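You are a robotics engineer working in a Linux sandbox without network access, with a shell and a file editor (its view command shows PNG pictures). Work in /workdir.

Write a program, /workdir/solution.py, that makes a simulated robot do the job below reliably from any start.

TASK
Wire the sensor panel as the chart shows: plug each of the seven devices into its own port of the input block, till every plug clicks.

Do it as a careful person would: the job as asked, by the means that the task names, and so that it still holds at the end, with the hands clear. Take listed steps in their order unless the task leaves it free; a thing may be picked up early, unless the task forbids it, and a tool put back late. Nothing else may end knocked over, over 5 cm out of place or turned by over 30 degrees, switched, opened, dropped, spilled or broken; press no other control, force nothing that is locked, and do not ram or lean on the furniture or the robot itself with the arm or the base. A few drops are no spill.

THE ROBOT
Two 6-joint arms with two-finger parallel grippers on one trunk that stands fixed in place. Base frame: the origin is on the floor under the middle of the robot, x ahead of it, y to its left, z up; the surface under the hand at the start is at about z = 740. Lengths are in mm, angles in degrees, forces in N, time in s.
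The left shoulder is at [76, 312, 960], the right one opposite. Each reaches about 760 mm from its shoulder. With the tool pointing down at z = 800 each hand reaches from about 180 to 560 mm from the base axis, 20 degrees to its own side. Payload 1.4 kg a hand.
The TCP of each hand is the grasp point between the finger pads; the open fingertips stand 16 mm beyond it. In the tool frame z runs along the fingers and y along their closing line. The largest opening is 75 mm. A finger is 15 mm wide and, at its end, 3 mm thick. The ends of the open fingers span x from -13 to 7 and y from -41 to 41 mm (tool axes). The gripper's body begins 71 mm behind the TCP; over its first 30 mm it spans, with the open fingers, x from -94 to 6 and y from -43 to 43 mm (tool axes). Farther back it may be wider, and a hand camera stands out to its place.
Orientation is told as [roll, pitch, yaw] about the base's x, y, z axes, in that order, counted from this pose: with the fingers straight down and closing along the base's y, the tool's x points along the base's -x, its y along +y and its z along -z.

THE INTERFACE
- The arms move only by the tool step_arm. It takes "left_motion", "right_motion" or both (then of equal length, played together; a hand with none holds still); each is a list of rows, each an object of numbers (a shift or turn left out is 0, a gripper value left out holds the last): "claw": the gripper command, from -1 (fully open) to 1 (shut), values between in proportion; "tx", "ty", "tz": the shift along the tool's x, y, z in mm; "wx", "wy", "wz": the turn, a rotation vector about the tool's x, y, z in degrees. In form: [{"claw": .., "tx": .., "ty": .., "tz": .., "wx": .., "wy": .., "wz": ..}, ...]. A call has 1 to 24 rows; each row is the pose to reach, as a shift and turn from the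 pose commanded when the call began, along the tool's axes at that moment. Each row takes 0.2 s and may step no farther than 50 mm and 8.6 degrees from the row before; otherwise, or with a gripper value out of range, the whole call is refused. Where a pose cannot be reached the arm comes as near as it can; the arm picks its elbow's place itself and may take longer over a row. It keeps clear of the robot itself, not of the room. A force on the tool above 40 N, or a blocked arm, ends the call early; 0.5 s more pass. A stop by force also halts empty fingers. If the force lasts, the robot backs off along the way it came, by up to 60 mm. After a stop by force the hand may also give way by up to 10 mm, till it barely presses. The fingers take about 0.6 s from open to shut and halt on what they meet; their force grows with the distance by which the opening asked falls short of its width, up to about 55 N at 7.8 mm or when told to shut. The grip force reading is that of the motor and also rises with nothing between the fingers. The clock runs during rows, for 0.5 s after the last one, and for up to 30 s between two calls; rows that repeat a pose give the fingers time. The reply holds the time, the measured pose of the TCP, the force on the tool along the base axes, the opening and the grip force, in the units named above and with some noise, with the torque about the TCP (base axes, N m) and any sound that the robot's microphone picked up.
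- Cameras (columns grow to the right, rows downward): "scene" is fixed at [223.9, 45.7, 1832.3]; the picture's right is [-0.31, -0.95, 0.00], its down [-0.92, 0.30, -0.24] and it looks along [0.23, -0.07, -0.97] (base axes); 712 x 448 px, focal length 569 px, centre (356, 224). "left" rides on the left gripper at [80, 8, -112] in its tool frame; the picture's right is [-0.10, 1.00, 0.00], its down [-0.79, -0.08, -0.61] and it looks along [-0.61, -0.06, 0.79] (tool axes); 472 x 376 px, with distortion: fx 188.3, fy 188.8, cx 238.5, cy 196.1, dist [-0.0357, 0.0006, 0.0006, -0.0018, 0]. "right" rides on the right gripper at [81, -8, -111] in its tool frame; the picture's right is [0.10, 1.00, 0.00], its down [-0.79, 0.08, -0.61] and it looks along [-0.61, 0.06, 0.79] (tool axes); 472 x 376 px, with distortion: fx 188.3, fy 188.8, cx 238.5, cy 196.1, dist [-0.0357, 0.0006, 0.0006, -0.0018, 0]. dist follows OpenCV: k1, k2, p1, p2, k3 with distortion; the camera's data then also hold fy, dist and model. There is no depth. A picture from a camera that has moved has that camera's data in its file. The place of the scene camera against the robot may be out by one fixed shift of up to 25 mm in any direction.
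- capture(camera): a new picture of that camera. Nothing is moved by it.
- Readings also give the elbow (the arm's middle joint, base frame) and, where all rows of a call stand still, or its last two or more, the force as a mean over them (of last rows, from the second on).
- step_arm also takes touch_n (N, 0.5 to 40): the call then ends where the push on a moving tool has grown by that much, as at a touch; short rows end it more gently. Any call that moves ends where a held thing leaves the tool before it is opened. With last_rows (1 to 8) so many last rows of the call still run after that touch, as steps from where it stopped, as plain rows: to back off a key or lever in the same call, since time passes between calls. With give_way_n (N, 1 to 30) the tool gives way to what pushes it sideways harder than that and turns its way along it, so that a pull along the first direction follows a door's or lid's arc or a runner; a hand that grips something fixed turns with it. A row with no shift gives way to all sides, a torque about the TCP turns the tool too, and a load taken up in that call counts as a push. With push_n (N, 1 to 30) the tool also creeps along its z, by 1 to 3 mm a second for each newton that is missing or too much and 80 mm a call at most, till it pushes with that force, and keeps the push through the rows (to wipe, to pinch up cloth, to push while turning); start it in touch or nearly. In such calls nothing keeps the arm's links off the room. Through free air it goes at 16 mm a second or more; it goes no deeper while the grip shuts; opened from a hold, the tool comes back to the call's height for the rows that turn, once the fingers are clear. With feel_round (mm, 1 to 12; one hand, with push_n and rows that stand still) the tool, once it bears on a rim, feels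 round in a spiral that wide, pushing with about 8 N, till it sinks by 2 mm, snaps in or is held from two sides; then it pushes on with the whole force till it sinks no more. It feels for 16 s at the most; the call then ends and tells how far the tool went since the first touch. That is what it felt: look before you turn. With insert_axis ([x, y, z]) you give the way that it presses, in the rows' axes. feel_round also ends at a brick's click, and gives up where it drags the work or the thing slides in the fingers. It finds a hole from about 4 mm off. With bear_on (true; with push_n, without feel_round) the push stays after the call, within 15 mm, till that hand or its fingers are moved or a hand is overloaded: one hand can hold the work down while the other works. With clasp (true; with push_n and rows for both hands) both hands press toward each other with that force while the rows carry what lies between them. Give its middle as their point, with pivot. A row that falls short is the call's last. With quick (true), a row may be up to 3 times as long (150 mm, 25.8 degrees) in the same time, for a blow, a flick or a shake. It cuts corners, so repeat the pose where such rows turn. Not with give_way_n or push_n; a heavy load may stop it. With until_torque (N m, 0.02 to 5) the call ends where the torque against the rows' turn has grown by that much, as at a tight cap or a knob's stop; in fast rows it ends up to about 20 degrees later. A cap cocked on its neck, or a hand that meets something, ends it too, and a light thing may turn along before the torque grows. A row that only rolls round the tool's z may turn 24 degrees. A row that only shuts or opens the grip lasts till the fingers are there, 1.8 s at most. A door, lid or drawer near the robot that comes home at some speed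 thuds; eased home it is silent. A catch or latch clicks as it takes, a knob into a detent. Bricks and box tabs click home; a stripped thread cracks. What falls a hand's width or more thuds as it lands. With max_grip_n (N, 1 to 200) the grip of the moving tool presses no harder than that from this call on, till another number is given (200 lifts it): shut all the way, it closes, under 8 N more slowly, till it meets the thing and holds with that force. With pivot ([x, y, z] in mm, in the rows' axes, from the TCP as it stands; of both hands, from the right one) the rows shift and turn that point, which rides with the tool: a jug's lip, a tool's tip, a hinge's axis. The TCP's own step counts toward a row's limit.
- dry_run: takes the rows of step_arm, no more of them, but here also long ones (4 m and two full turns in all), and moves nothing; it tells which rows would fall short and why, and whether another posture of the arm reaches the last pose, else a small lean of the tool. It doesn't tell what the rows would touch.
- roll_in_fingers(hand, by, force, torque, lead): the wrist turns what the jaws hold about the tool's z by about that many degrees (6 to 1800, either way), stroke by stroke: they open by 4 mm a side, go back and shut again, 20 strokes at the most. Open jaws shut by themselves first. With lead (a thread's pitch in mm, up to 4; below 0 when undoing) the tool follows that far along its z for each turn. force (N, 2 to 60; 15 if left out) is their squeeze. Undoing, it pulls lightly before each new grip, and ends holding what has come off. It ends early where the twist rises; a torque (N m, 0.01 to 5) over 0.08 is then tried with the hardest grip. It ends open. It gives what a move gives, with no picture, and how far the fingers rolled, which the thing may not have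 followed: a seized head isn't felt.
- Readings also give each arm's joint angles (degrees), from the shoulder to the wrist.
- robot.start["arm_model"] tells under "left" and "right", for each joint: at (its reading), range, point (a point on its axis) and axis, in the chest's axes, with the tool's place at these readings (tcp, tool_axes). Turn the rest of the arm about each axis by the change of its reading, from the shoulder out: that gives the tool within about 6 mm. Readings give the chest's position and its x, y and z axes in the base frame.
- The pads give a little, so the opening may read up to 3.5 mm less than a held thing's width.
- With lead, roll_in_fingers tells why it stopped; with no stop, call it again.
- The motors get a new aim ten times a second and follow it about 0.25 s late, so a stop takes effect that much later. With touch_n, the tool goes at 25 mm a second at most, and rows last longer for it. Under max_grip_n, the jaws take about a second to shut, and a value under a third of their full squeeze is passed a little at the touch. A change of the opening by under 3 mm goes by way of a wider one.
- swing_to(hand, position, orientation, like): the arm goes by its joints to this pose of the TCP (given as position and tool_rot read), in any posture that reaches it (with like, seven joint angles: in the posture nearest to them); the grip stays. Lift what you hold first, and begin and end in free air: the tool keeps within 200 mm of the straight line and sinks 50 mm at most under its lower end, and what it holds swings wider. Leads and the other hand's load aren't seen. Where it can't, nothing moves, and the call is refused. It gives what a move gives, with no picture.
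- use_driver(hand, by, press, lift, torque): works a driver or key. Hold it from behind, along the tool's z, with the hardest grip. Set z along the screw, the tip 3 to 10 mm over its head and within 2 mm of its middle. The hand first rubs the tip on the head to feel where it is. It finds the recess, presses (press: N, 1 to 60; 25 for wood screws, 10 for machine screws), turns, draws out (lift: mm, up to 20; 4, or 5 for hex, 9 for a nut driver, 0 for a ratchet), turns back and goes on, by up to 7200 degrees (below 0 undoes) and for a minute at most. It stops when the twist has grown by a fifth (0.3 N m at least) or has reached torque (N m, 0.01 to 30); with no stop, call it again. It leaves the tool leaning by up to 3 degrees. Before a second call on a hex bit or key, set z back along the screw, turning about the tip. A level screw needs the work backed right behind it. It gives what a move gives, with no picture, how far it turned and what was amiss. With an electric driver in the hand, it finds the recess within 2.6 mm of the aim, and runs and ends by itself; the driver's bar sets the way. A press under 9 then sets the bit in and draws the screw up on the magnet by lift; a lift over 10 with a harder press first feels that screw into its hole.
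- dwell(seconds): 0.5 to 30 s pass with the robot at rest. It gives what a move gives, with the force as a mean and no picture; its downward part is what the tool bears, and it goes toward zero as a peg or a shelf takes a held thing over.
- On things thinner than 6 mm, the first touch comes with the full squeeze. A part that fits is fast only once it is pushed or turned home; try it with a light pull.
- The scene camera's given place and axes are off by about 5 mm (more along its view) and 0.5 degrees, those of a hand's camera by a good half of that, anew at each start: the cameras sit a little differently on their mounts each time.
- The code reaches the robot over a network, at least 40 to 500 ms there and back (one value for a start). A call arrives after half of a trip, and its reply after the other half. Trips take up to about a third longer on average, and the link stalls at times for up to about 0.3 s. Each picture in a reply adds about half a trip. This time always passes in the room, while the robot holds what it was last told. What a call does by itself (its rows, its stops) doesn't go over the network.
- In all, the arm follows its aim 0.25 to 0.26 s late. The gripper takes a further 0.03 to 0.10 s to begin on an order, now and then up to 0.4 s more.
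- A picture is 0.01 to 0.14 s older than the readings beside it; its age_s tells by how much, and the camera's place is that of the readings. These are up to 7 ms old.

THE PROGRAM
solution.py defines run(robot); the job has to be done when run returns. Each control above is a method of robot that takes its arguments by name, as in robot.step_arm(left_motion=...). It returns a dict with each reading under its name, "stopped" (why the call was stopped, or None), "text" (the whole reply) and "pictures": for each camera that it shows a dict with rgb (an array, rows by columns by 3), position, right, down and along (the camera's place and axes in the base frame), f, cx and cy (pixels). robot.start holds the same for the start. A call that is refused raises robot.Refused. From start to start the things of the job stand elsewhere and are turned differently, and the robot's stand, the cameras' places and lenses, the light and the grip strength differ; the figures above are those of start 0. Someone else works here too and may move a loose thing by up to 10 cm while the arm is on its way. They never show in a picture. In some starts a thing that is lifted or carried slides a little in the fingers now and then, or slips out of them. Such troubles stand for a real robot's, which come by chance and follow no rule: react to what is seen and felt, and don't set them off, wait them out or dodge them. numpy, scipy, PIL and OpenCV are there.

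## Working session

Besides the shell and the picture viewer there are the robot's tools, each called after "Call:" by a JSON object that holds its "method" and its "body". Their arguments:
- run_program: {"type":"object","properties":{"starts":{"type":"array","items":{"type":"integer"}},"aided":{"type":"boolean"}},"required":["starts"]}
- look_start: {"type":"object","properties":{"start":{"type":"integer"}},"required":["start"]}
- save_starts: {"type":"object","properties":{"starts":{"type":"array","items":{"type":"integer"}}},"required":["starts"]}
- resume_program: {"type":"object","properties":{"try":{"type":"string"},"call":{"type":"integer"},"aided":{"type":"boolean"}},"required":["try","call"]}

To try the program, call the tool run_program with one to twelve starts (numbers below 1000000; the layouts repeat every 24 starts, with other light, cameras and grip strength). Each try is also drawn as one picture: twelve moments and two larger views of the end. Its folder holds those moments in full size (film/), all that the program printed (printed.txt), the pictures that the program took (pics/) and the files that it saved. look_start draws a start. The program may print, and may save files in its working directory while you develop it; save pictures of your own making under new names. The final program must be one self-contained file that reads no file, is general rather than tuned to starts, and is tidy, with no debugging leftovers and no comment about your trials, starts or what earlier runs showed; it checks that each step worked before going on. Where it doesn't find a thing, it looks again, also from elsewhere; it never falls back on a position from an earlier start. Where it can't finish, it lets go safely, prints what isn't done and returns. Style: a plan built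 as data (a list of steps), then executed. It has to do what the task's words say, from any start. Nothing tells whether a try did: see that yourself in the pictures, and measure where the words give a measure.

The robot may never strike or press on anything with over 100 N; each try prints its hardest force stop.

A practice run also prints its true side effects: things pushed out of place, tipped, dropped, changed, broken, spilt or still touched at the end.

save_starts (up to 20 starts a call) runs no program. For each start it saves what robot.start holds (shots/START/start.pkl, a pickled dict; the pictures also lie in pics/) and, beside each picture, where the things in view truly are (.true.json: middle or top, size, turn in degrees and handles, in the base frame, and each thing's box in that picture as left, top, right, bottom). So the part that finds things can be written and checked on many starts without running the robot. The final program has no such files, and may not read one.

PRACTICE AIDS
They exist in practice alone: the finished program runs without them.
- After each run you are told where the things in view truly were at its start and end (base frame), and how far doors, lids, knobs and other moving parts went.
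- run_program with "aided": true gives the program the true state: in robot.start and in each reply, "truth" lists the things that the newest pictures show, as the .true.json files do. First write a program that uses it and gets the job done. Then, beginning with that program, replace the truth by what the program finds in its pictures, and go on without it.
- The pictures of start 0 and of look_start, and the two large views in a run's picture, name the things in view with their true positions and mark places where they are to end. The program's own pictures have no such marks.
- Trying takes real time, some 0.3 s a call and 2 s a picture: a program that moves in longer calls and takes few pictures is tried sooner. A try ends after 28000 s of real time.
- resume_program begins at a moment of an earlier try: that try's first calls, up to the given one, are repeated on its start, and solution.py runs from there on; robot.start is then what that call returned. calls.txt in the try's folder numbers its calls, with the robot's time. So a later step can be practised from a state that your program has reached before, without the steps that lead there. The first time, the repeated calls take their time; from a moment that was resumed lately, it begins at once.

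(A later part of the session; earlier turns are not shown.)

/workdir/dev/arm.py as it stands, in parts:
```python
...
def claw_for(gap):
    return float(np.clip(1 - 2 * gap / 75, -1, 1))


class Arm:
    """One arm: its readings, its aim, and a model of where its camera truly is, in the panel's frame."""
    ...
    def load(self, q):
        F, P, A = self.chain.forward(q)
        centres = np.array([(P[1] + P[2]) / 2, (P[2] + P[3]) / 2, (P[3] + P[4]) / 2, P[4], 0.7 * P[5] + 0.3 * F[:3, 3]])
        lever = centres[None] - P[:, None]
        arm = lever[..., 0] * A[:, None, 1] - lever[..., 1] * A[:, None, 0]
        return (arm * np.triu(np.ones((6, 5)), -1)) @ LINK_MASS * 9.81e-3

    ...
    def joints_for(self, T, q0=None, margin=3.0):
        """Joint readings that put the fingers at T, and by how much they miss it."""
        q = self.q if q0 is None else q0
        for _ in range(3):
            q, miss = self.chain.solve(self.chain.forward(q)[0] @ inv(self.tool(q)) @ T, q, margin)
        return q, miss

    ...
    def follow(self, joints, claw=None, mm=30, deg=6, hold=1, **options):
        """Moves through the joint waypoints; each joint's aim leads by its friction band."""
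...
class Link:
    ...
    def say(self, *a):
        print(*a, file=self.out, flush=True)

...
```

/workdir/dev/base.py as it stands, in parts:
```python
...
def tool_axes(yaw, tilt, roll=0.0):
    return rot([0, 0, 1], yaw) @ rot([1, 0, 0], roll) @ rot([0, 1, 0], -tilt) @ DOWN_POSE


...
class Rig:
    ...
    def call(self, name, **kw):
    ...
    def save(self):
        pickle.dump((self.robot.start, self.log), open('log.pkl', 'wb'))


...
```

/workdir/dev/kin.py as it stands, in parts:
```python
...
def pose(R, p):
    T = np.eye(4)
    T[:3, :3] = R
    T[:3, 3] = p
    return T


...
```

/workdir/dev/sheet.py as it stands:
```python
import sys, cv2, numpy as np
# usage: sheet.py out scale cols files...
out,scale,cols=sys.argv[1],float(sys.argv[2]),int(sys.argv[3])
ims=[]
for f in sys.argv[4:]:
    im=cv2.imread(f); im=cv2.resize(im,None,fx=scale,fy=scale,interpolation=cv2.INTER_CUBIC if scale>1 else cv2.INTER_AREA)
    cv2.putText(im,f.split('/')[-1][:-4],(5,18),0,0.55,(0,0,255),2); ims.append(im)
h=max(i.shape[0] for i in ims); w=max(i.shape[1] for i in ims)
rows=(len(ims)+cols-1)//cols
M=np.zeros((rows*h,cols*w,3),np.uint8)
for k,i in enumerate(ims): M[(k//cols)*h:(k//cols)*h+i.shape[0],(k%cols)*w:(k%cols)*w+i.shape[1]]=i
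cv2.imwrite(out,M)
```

```bash
cd /workdir; ls runs/006_start16/pics/*.png | tr '\n' ' '; python dev/sheet.py tmp/a.png 1 4 $(ls runs/006_start16/pics/*.png | tail -16); python dev/sheet.py tmp/b.png 1 4 $(ls runs/007_start16/pics/*.png); cat runs/007_start16/trace.txt | cut -c1-220
```

```text
runs/006_start16/pics/000_left.png runs/006_start16/pics/000_right.png runs/006_start16/pics/000_scene.png runs/006_start16/pics/002_left.png runs/006_start16/pics/005_left.png runs/006_start16/pics/007_left.png runs/006_start16/pics/010_left.png runs/006_start16/pics/012_left.png runs/006_start16/pics/015_left.png runs/006_start16/pics/017_left.png runs/006_start16/pics/020_right.png runs/006_start16/pics/022_right.png runs/006_start16/pics/025_right.png runs/006_start16/pics/027_right.png runs/006_start16/pics/030_left.png runs/006_start16/pics/032_left.png runs/006_start16/pics/034_left.png runs/006_start16/pics/037_left.png runs/006_start16/pics/039_left.png runs/006_start16/pics/040_scene.png runs/006_start16/pics/042_left.png runs/006_start16/pics/043_scene.png runs/006_start16/pics/045_left.png runs/006_start16/pics/047_right.png runs/006_start16/pics/048_scene.png runs/006_start16/pics/050_left.png runs/006_start16/pics/051_right.png #1 step_arm left t=4.0 [394.1, 151.4, 908.0] [-0.2, 0.6, 29.6] F [-8.8, 4.5, -2.6] gap 74.7 0.0   
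#2 look left share 0.45 surprise [ 3.23 12.79 -4.99] [ 0.94  1.66 -1.31] tool [-80.3  117.23 167.87] [-0.18  0.59 30.07]
#3 step_arm left t=7.5 [451.2, 95.0, 863.7] [0.4, -28.9, -0.4] F [6.5, -3.2, 0.7] gap 74.7 0.0   
#4 look left share 0.26 surprise [-9.92  0.37 -9.28] [3.37 0.86 2.28] tool [-22.43  61.3  123.6 ] [  0.39 -29.11  -0.35]
#5 step_arm left t=10.4 [492.2, 34.8, 867.1] [-0.4, -39.5, -29.9] F [-8.0, 5.1, -0.2] gap 74.7 0.1   
#6 look left share 0.79 surprise [ 5.16  3.92 -3.21] [4.21 2.15 0.31] tool [ 22.75   8.67 114.06] [  2.73 -35.54 -31.65]
#7 step_arm left t=14.1 [471.1, 126.9, 865.2] [-7.5, -50.6, 25.1] F [7.0, -3.6, -2.4] gap 74.7 0.0   
#8 look left share 0.73 surprise [-1.01  2.31 -3.46] [-0.36 -0.63 -0.56] tool [ -0.86 102.33 114.14] [ -0.73 -50.3   20.25]
#9 step_arm left t=19.0 [442.0, 28.7, 879.8] [-3.0, 12.4, 60.8] F [-11.4, 5.1, -2.1] gap 74.7 0.1   
#10 look left share 0.90 surprise [-1.85  2.98 -2.  ] [-0.43 -0.27 -0.06] tool [-33.41   2.22 128.18] [-0.01 10.   60.1 ]
#11 step_arm left t=22.2 [455.6, 112.3, 862.2] [-1.6, 27.7, 90.3] F [9.3, -0.4, -1.3] gap 74.7 0.0   
#12 look left share 0.82 surprise [-0.4  -0.45  0.71] [-0.42 -0.17  0.14] tool [-21.55  80.04 106.09] [ 0.78 24.72 90.63]
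#13 step_arm left t=24.9 [496.8, 238.8, 844.3] [-2.4, 27.2, 100.1] F [-8.9, -2.3, 0.3] gap 74.7 0.2   
#14 look left share 0.79 surprise [1.48 1.28 1.28] [-1.13  0.23  0.14] tool [ 19.76 201.47  90.58] [  0.76  25.33 100.52]
#15 step_arm right t=29.1 [371.3, -166.1, 906.7] [0.4, 0.6, -0.2] F [-8.9, -4.4, -2.9] gap 75.0 0.1   
#16 look right share 0.83 surprise [ 4.47 -6.02 -2.04] [0.61 2.19 1.73] tool [-102.57 -202.15  162.39] [1.01 2.85 1.57]
#17 step_arm right t=32.1 [452.5, -61.6, 876.4] [1.0, -31.6, -2.8] F [1.8, 0.5, 3.0] gap 75.0 0.1   
#18 look right share 0.83 surprise [ 1.39 -3.52 -1.33] [-0.85  0.24  0.3 ] tool [ -20.14 -102.81  125.64] [ -1.07 -29.55   0.6 ]
#19 step_arm right t=35.3 [470.7, -60.7, 879.2] [0.0, -31.8, 37.2] F [-9.1, -3.5, -2.0] gap 75.0 0.1   
#20 look right share 0.84 surprise [-2.56  1.42 -0.25] [-0.04  0.15  0.22] tool [ -5.09 -98.52 127.92] [  0.15 -29.77  40.14]
#21 step_arm right t=38.1 [451.6, -114.0, 891.9] [-0.7, -25.0, 67.6] F [-0.4, 0.1, -4.8] gap 75.0 0.0   
#22 look right share 0.79 surprise [-1.67 -0.97 -0.22] [-0.4   0.24 -0.02] tool [ -26.03 -150.42  142.42] [  1.17 -24.04  69.63]
[14.17 -0.91 -4.73] [ 0.47  0.25  0.09  2.8   2.84 -0.65] [2.84 1.64 1.06] [ 5.94 -4.24 -0.64] [-0.63 -0.44  0.2   0.65 -1.17 -2.52] [2.48 0.35 1.97]
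#23 step_arm left t=40.6 [524.5, 302.5, 808.4] [-3.6, 30.9, 98.8] F [-10.5, -3.6, 1.7] gap 33.7 0.0   
#24 look left share 0.85 surprise [ 1.73 -0.46  0.48] [-0.34 -0.03  0.11] tool [ 48.86 261.14  55.55] [-0.11 29.41 99.44]
#25 step_arm left t=42.9 [524.3, 302.1, 784.2] [-3.8, 31.4, 98.2] F [2.4, 0.6, 2.9] gap 33.7 0.0   
#26 look left share 0.81 surprise [ 0.9  -0.87  0.51] [-0.17  0.09  0.09] tool [ 47.74 260.19  30.71] [ 0.16 29.78 99.17]
#27 step_arm left t=44.9 [522.6, 302.4, 771.8] [-3.3, 31.4, 98.6] F [-0.9, -1.2, 2.9] gap 33.7 0.0   
#28 look left share 0.82 surprise [ 0.86 -0.34  0.6 ] [-0.07  0.13  0.07] tool [ 47.19 260.69  19.59] [ 0.42 29.73 99.28]
#29 step_arm left t=47.4 [524.0, 303.1, 771.7] [-3.9, 31.5, 98.4] F [2.4, 0.0, 4.0] gap 14.0 54.9   
#30 look left share 0.81 surprise [ 0.02 -0.28  0.46] [ 0.03 -0.    0.05] tool [ 48.31 261.12  19.51] [-0.13 29.78 99.1 ]
#31 step_arm left t=49.6 [520.4, 301.0, 805.6] [-2.5, 31.7, 99.0] F [-1.2, -1.2, -4.0] gap 14.0 54.6   
#32 look left share 0.85 surprise [ 0.13  0.1  -0.95] [ 0.   -0.15  0.08] tool [ 44.32 259.91  50.65] [ 1.28 30.03 99.82]
#34 step_arm left t=53.6 [493.1, 230.4, 855.2] [-2.8, 1.0, 60.9] F [-2.5, 0.4, -4.7] gap 14.0 54.7   
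#35 look left share 0.71 surprise [-0.19  1.62  0.67] [-0.48 -0.22  0.16] tool [ 16.91 200.09 105.68] [ 0.76  0.72 59.92]
#37 step_arm left t=59.1 [480.2, 53.8, 852.9] [-4.7, -61.7, -16.9] F [1.5, -0.4, 3.5] gap 14.0 54.8   
#38 look left share 0.61 surprise [0.29 0.24 0.05] [ 0.24 -0.08 -0.06] tool [13.51 27.27 97.3 ] [  1.08 -58.59 -20.96]
#39 look right share 0.77 surprise [-0.02 -0.25  0.31] [-0.04  0.06  0.07] tool [ -22.72 -150.87  147.07] [  0.72 -24.6   69.91]
#41 step_arm left t=62.2 [478.9, 54.5, 830.7] [-5.7, -62.2, -15.7] F [1.0, 0.6, 3.9] gap 14.0 54.8   
#42 look left share 0.57 surprise [0.41 0.5  0.06] [ 0.15 -0.15  0.12] tool [11.68 28.12 74.42] [ -0.08 -58.79 -19.67]
#43 look right share 0.69 surprise [-0.22 -0.24  0.1 ] [-0.02 -0.01  0.02] tool [ -22.52 -150.92  147.52] [  0.62 -24.68  69.92]
nose [22.   -1.67 32.45] axis [0.89 0.   0.45]
#44 step_arm left t=68.3 [471.9, 58.2, 821.7] [-5.9, -65.6, -15.5] F [2.0, 0.8, 3.7] gap 13.8 54.8   
#45 look left share 0.61 surprise [ 1.89  0.5  -0.12] [ 0.04  0.15 -0.22] tool [ 6.55 31.55 64.01] [ -0.34 -61.97 -19.7 ]
#46 look right share 0.68 surprise [ 0.27 -0.13  0.08] [-0.02  0.03  0.02] tool [ -21.95 -150.9   148.74] [  0.63 -24.64  69.94]
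#47 step_arm left t=70.6 [471.4, 59.0, 823.5] [-6.1, -66.0, -14.7] F [4.4, -1.2, -4.6] gap 13.8 54.6   
#48 look left share 0.60 surprise [-0.13 -0.13 -0.29] [-0.13 -0.09 -0.02] tool [ 4.57 32.58 64.07] [  0.05 -62.43 -19.37]
#49 look right share 0.67 surprise [ 0.09 -0.1   0.11] [-0.02  0.    0.02] tool [ -21.78 -150.87  149.06] [  0.57 -24.68  69.96]
#50 step_arm left t=77.1 [475.9, 55.5, 810.1] [-7.7, -71.3, -10.9] F [-3.7, 1.8, 3.6] gap 13.9 54.7 {'push_n': 20, 'feel_round': 4, 'insert_axis': [0.8927233622591071, 0.001852152257404824, 0.45060134044275885]} stopped 
t: 77.1
left_position: [475.9, 55.5, 810.1]
left_tool_rot: [-7.7, -71.3, -10.9]
left_ft_force: [-3.7, 1.8, 3.6]
left_mean force: [-5.42, 3.46, 9.47]
left_torque: [0.18, 0.28, 0.04]
left_finger_gap: 13.9
left_grasp_force: 54.7
left_joint angles: [34.9, 38.9, 0.0, 134.8, -64.5, 105.1, 7.8]
left_elbow: [211.4, 195.6, 1165.7]
right_position: [455.1, -113.6, 898.4]
right_tool_rot: [-1.3, -25.7, 68.2]
right_ft_force: [0.3, -0.3, -0.7]
right_mean force: [0.42, 0.91, -2.75]
right_torque: [-0.02, 0.01, 0.0]
right_finger_gap: 75.0
right_grasp_force: 0.1
right_joint angles: [22.5, 27.3, 0.0, 89.7, 43.6, 72.9, -42.4]
right_elbow: [190.3, -244.3, 1195.6]
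left joints allow a turn about the tool's z of: [120.0, -110.0]
the left tool went since the first touch: [1.4, -1.2, -6.9]
chest position: [-0.1, 0.1, 959.9]
chest axes: [[1.0, 0.0, 0.0003], [0.0, 1.0, -0.0001], [-0.0003, 0.0001, 1.0]]
heard: snap
stopped in row 3 (left hand): it sank and bears again, or is held from two sides; the commanded pose is now the measured one
#51 look left share 0.62 surprise [-0.07  0.12 -0.47] [-0.76 -0.35  0.27] tool [10.12 28.87 52.71] [ -1.44 -68.53 -15.47]
#52 look right share 0.64 surprise [ 0.08 -0.56  0.62] [ 0.08 -0.09 -0.01] tool [ -21.58 -150.85  149.86] [  0.48 -24.82  69.98]
#53 step_arm left t=79.9 [475.8, 55.5, 810.1] [-7.7, -71.4, -10.9] F [-0.6, 0.2, 1.8] gap 30.1 0.2   
#54 look left share 0.60 surprise [-0.13  0.1  -0.57] [-0.75 -0.21  0.23] tool [10.23 28.78 52.57] [ -1.81 -68.51 -15.17]
#55 look right share 0.67 surprise [ 0.21 -0.52  0.54] [ 0.04 -0.08 -0.02] tool [ -21.41 -150.94  149.81] [  0.46 -24.79  69.97]
#56 step_arm left t=83.1 [439.2, 68.0, 819.0] [-8.0, -70.2, -10.7] F [4.7, -2.4, -6.1] gap 30.1 0.0   
#57 look left share 0.61 surprise [-0.78  0.1  -0.41] [ 0.35 -0.34  0.32] tool [-27.04  42.73  60.47] [  1.   -67.18 -17.72]
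#58 look right share 0.71 surprise [ 0.03 -0.35  0.53] [-0.   -0.11 -0.02] tool [ -21.51 -150.88  149.83] [  0.4  -24.77  69.99]
#59 step_arm left t=87.9 [359.6, 120.9, 875.8] [-4.5, -20.4, 1.3] F [-6.7, 3.6, -1.8] gap 30.1 0.0   
#60 look left share 0.64 surprise [-0.99 -2.17  1.4 ] [ 0.01  0.29 -0.12] tool [-112.82   96.54  127.11] [ -0.17 -18.26  -0.77]
#61 look right share 0.77 surprise [ 0.32 -0.41  0.46] [ 0.02 -0.05 -0.  ] tool [ -21.31 -150.94  149.85] [  0.46 -24.78  69.98]
#62 step_arm left t=93.7 [478.6, 267.5, 876.5] [-2.8, 21.3, 90.0] F [-10.8, -2.8, 0.2] gap 30.1 0.1   
#63 look left share 0.82 surprise [0.16 0.8  0.08] [-0.17 -0.19  0.02] tool [  2.45 229.98 126.02] [ 0.34 20.01 89.83]
#64 look right share 0.77 surprise [ 0.16 -0.34  0.46] [ 0.01 -0.08 -0.03] tool [ -21.35 -150.95  149.91] [  0.42 -24.78  69.98]
```

View /workdir/tmp/a.png

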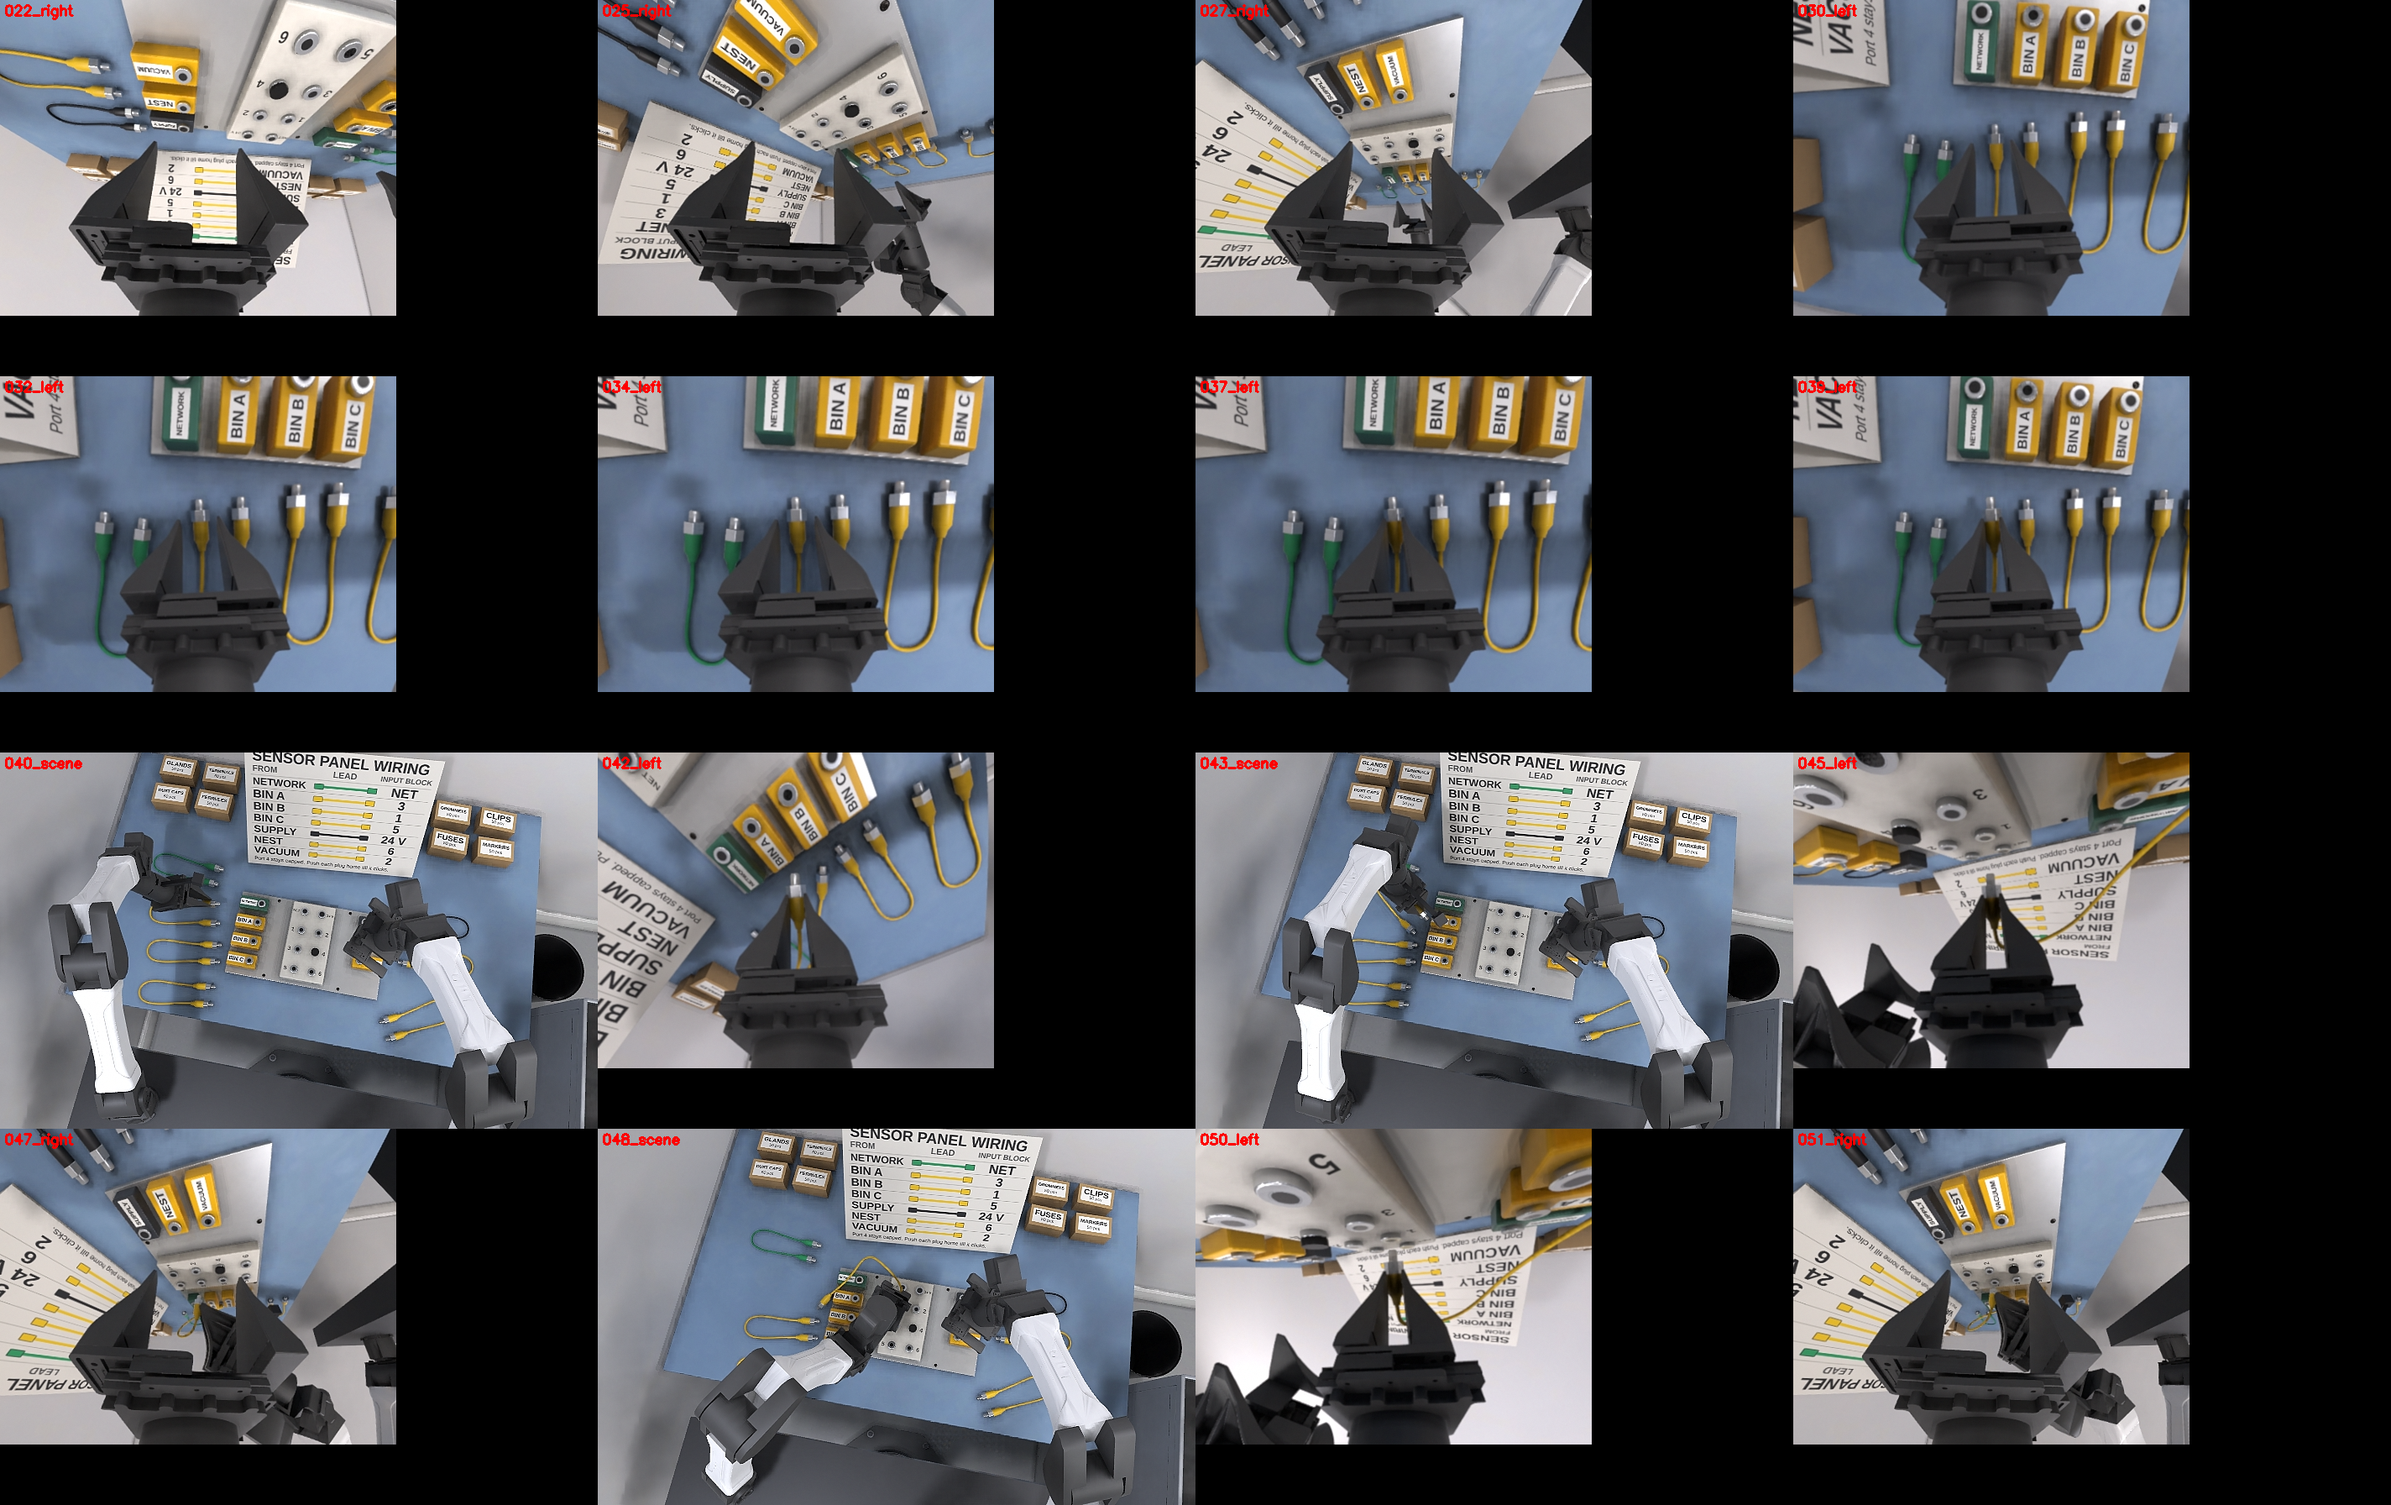

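View /workdir/tmp/b.png

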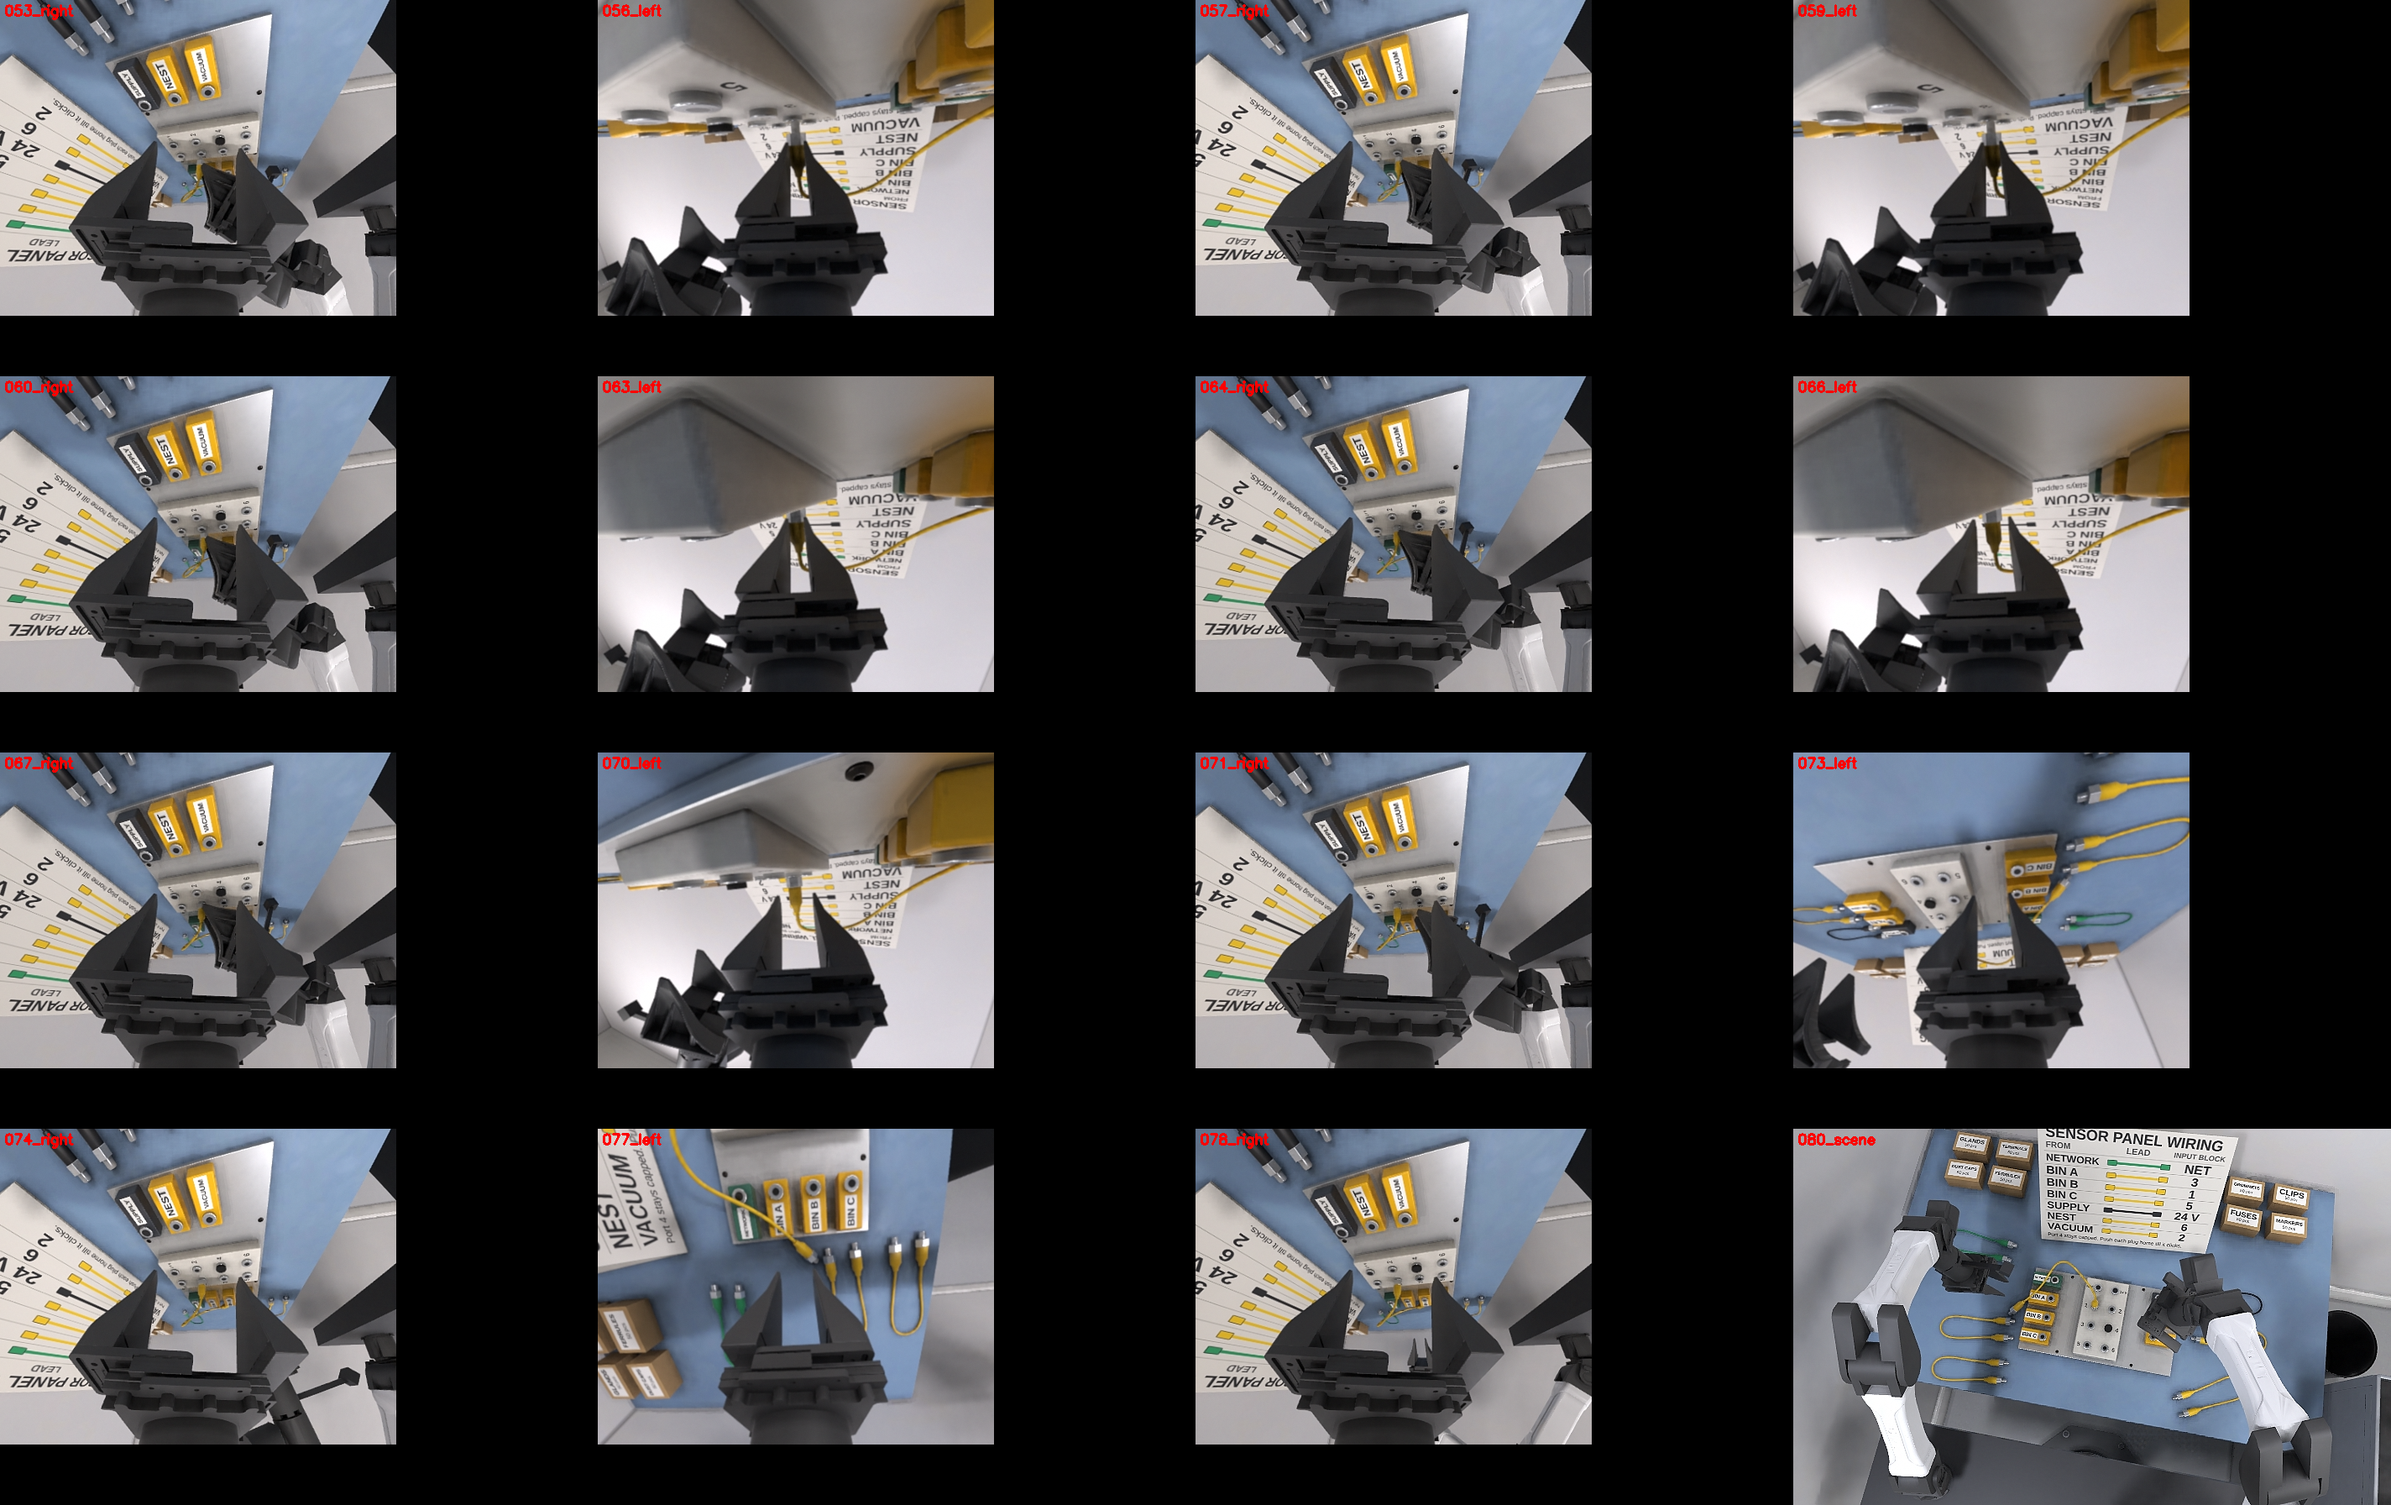

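```bash
cd /workdir; python dev/sheet.py tmp/a.png 0.45 6 $(for i in $(seq 0 23); do echo shots/$i/pics/000_scene.png; done); python - <<'E'
import json
print(json.dumps(json.load(open('/workdir/shots/16/pics/000_scene.true.json')))[:1500])
E
```

```text
{"time_s": 0.0, "things": [{"name": "green lead", "centre": [617.0, 403.0, 743.0], "corners": [[605.0, 458.0, 742.0], [589.0, 336.0, 748.0], [631.0, 332.0, 748.0], [638.0, 455.0, 742.0]], "top_z": 748.0, "box": [183, 120, 242, 152]}, {"name": "green plug", "centre": [629.0, 307.0, 748.0], "size": [19.0, 16.0, 53.0], "yaw": -3.0, "tilt": 91, "foot_top_z": [735.0, 761.0], "box": [242, 132, 267, 142]}, {"name": "green plug", "centre": [587.0, 311.0, 748.0], "size": [19.0, 16.0, 53.0], "yaw": -3.0, "tilt": 91, "foot_top_z": [735.0, 761.0], "box": [236, 149, 261, 160]}, {"name": "yellow lead", "centre": [492.0, 379.0, 743.0], "corners": [[502.0, 434.0, 742.0], [469.0, 430.0, 742.0], [480.0, 307.0, 748.0], [521.0, 312.0, 748.0]], "top_z": 748.0, "box": [177, 178, 239, 205]}, {"name": "yellow plug", "centre": [524.0, 288.0, 748.0], "size": [19.0, 16.0, 53.0], "yaw": 9.0, "tilt": 91, "foot_top_z": [735.0, 761.0], "box": [239, 180, 265, 188]}, {"name": "yellow plug", "centre": [483.0, 283.0, 748.0], "size": [19.0, 16.0, 53.0], "yaw": 9.0, "tilt": 91, "foot_top_z": [735.0, 761.0], "box": [237, 199, 263, 208]}, {"name": "yellow lead", "centre": [397.0, 358.0, 743.0], "corners": [[407.0, 413.0, 742.0], [374.0, 409.0, 742.0], [385.0, 286.0, 748.0], [427.0, 291.0, 748.0]], "top_z": 748.0, "box": [175, 222, 238, 250]}, {"name": "yellow plug", "centre": [429.0, 267.0, 748.0], "size": [19.0, 16.0, 53.0], "yaw": 9.0, "tilt": 91, "foot_top_z": [735.0, 761.0], "box": [238, 225, 265, 234]}, {"nam
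```

View /workdir/tmp/a.png

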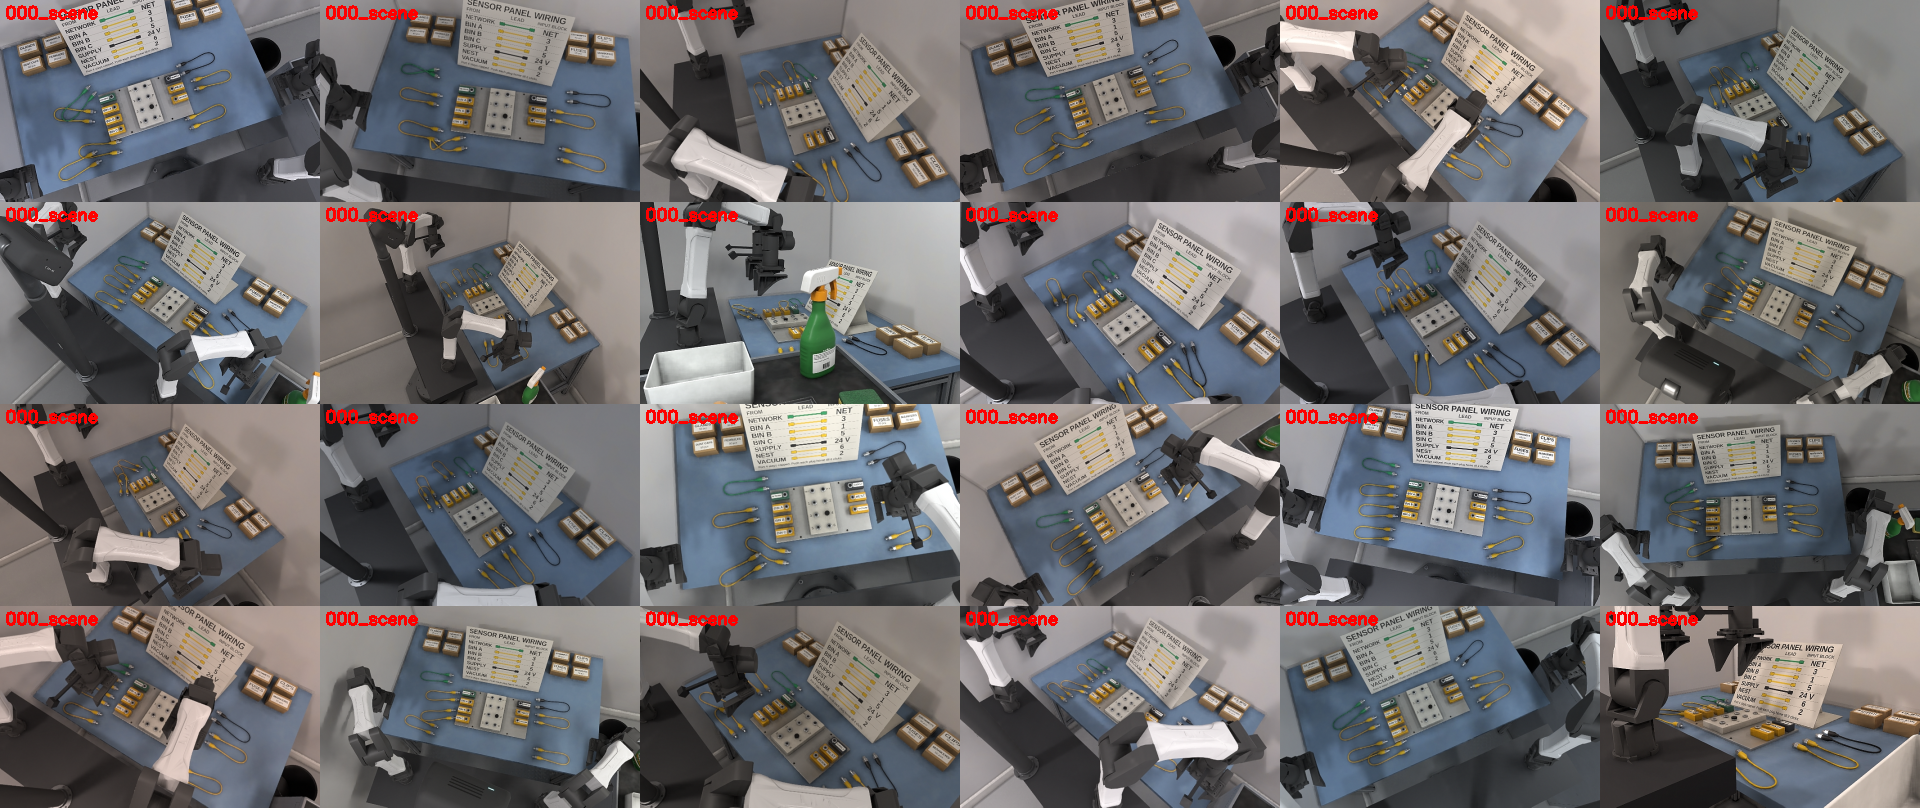

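```bash
cd /workdir; python - <<'E'
import pickle,numpy as np
for i in range(24):
    s=pickle.load(open(f'shots/{i}/start.pkl','rb'))
    print(i,s['left_position'],s['left_tool_rot'],s['right_position'],s['right_tool_rot'],s['left_finger_gap'])
m=s['arm_model']['left']
for k in m: print(k,m[k])
print(s['text'][:300]); print([k for k in s])
E
```

```text
0 [250.8, 476.6, 966.7] [0.1, 0.3, 0.9] [274.4, -448.3, 966.2] [0.0, 0.9, -0.9] 74.7
1 [270.2, 449.9, 965.9] [-0.3, 1.2, 0.8] [255.1, -474.9, 1023.4] [0.0, 0.1, -0.8] 75.0
2 [271.7, 446.0, 967.1] [-0.1, 1.4, 0.8] [248.9, -475.7, 966.6] [0.1, 0.7, -0.8] 75.1
3 [264.1, 459.1, 1003.8] [-0.4, 0.7, 0.6] [262.3, -467.1, 1015.0] [-0.3, 0.5, -0.9] 75.1
4 [266.8, 62.7, 970.5] [0.2, -0.8, -0.7] [293.7, -263.2, 968.5] [0.7, -0.2, 0.5] 75.3
5 [269.2, 456.3, 1008.7] [0.1, 0.5, 0.7] [259.2, -470.6, 966.9] [-0.1, 0.1, -0.8] 75.2
6 [264.9, 455.5, 992.3] [0.0, 0.6, 0.8] [259.4, -465.7, 967.2] [0.3, 0.4, -0.8] 75.0
7 [249.8, 475.5, 965.6] [0.0, 0.8, 0.8] [271.2, -446.6, 965.3] [-0.4, 0.9, -0.8] 75.0
8 [311.0, 115.1, 969.6] [-0.9, 0.2, -0.9] [297.1, -150.7, 968.5] [0.7, 0.3, 0.5] 75.1
9 [266.5, 451.3, 992.2] [0.1, 1.1, 0.9] [256.0, -470.7, 1012.9] [-0.6, 0.2, -0.8] 75.0
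10 [351.0, 275.0, 968.3] [0.2, -0.2, -0.2] [290.3, -416.5, 964.7] [-0.4, 1.3, -0.8] 75.0
11 [265.3, 455.2, 965.9] [0.1, 1.4, 0.7] [257.6, -468.7, 966.6] [0.1, 0.4, -0.8] 74.9
12 [266.5, 461.0, 1000.1] [-0.2, 0.2, 0.8] [258.6, -463.6, 966.6] [0.0, 1.3, -0.7] 74.8
13 [252.7, 475.4, 1013.3] [0.0, 0.3, 0.6] [271.5, -448.7, 966.4] [0.2, 1.2, -0.6] 75.1
14 [272.9, 454.8, 1010.6] [0.6, 0.5, 0.7] [367.7, -202.3, 969.0] [0.8, 0.1, 0.5] 75.1
15 [270.6, 455.9, 966.3] [0.0, 0.3, 0.9] [343.8, -197.1, 969.1] [-0.6, -0.3, 0.5] 75.1
16 [251.5, 476.3, 1018.9] [0.0, 0.4, 0.8] [272.5, -446.6, 967.7] [0.4, 1.0, -0.8] 74.7
17 [233.7, 494.1, 1011.9] [0.6, 0.6, 0.7] [282.2, -427.4, 990.7] [-0.4, 1.4, -0.8] 75.3
18 [265.9, 65.6, 1011.7] [-0.1, -0.7, -0.8] [302.8, -253.0, 968.7] [0.6, -0.1, 0.3] 74.9
19 [268.5, 451.8, 989.2] [0.5, 0.7, 0.6] [255.1, -473.9, 965.5] [-0.4, 0.6, -0.7] 75.0
20 [266.4, 61.8, 970.3] [0.0, -0.7, -0.8] [237.0, -490.3, 966.5] [0.0, 0.2, -0.8] 74.9
21 [268.1, 459.2, 966.5] [0.2, 0.5, 0.9] [261.6, -469.3, 966.2] [-0.2, -0.1, -0.7] 74.9
22 [270.5, 446.4, 990.4] [0.2, 1.0, 0.9] [251.7, -477.2, 1008.2] [-0.3, 0.5, -0.8] 74.9
23 [267.1, 63.8, 969.2] [0.1, -0.6, -0.8] [319.5, -231.3, 968.3] [0.3, 0.1, 0.5] 74.9
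at [43.55, 15.68, 0.0, 89.07, 74.88, 90.43, 42.74]
range [[-148.0, 173.0], [-88.0, 118.0], [0.0, 0.0], [2.0, 175.0], [-88.0, 88.0], [2.0, 178.0], [-118.0, 118.0]]
point [[60.0, 300.0, -40.9], [74.5, 286.2, 0.0], [74.5, 286.2, 0.0], [126.2, 237.0, 254.2], [309.0, 63.3, 249.8], [338.0, 35.7, 176.1], [309.7, 63.0, 140.5]]
axis [[0.0, 0.0, -1.0], [0.689, 0.7248, 0.0], [0.0, 0.0, 0.0], [0.689, 0.7248, 0.0], [0.689, 0.7248, 0.0], [0.7248, -0.689, 0.0065], [-0.0099, -0.0009, 1.0]]
slides [False, False, False, False, False, False, False]
tcp [267.0, 63.7, 9.1]
tool_axes [[-0.9999, 0.0141, -0.0099], [0.0141, 0.9999, 0.0011], [0.0099, 0.0009, -1.0]]
t: 0.0
left_position: [267.1, 63.8, 969.2]
left_tool_rot: [0.1, -0.6, -0.8]
left_ft_force: [0.2, 0.0, 0.1]
left_torque: [-0.02, 0.0, 0.02]
left_finger_gap: 74.9
left_grasp_force: 0.2
left_joint angles: [43.5, 15.7, 0.0, 89.1, 74.9, 90.4, 42.7]
left_elbow: [123.8, 239.9, 1212.2]
right_position: [319.
['stopped', 'text', 't', 'left_position', 'left_tool_rot', 'left_ft_force', 'left_torque', 'left_finger_gap', 'left_grasp_force', 'left_joint angles', 'left_elbow', 'right_position', 'right_tool_rot', 'right_ft_force', 'right_torque', 'right_finger_gap', 'right_grasp_force', 'right_joint angles', 'right_elbow', 'chest position', 'chest axes', 'pictures', 'arm_model']
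```

```bash
cd /workdir; cat > dev/exp6.py <<'E'

def run(robot):
    link = Link(robot)
    arms = {s: Arm(link, s) for s in ('left', 'right')}
    def go(arm, yaw, tilt, p, gap=None):
        s = 1 if arm.side == 'left' else -1
        q, miss = arm.joints_for(pose(tool_axes(s * yaw, tilt), [p[0], s * p[1], 740 + p[2]]))
        if miss > 1: link.say('miss', yaw, tilt, p, miss)
        arm.follow([q], claw=None if gap is None else claw_for(gap), mm=45, deg=8)
    try:
        for arm in arms.values():
            go(arm, 0, 0, (260, 460, 230))
        for arm in arms.values():
            for yaw, tilt, p, gap in [(45, -5, (420, 140, 200), 75), (90, -20, (470, 130, 170), 34), (0, 10, (420, 80, 150), 14), (70, -20, (330, 280, 120), 0),
                                      (90, -25, (440, 280, 120), 34), (100, -20, (540, 280, 120), 75), (-60, 0, (420, 260, 130), 34), (0, 0, (400, 300, 130), 75), (-70, 50, (430, 150, 120), 14)]:
                go(arm, yaw, tilt, p, gap)
                link.call('capture', camera=arm.side)
            go(arm, 0, 0, (260, 460, 230), 75)
    finally:
        link.save()
E
cat dev/kin.py dev/base.py dev/vis.py dev/arm.py dev/exp6.py > solution.py
```

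```text
(no output)
```

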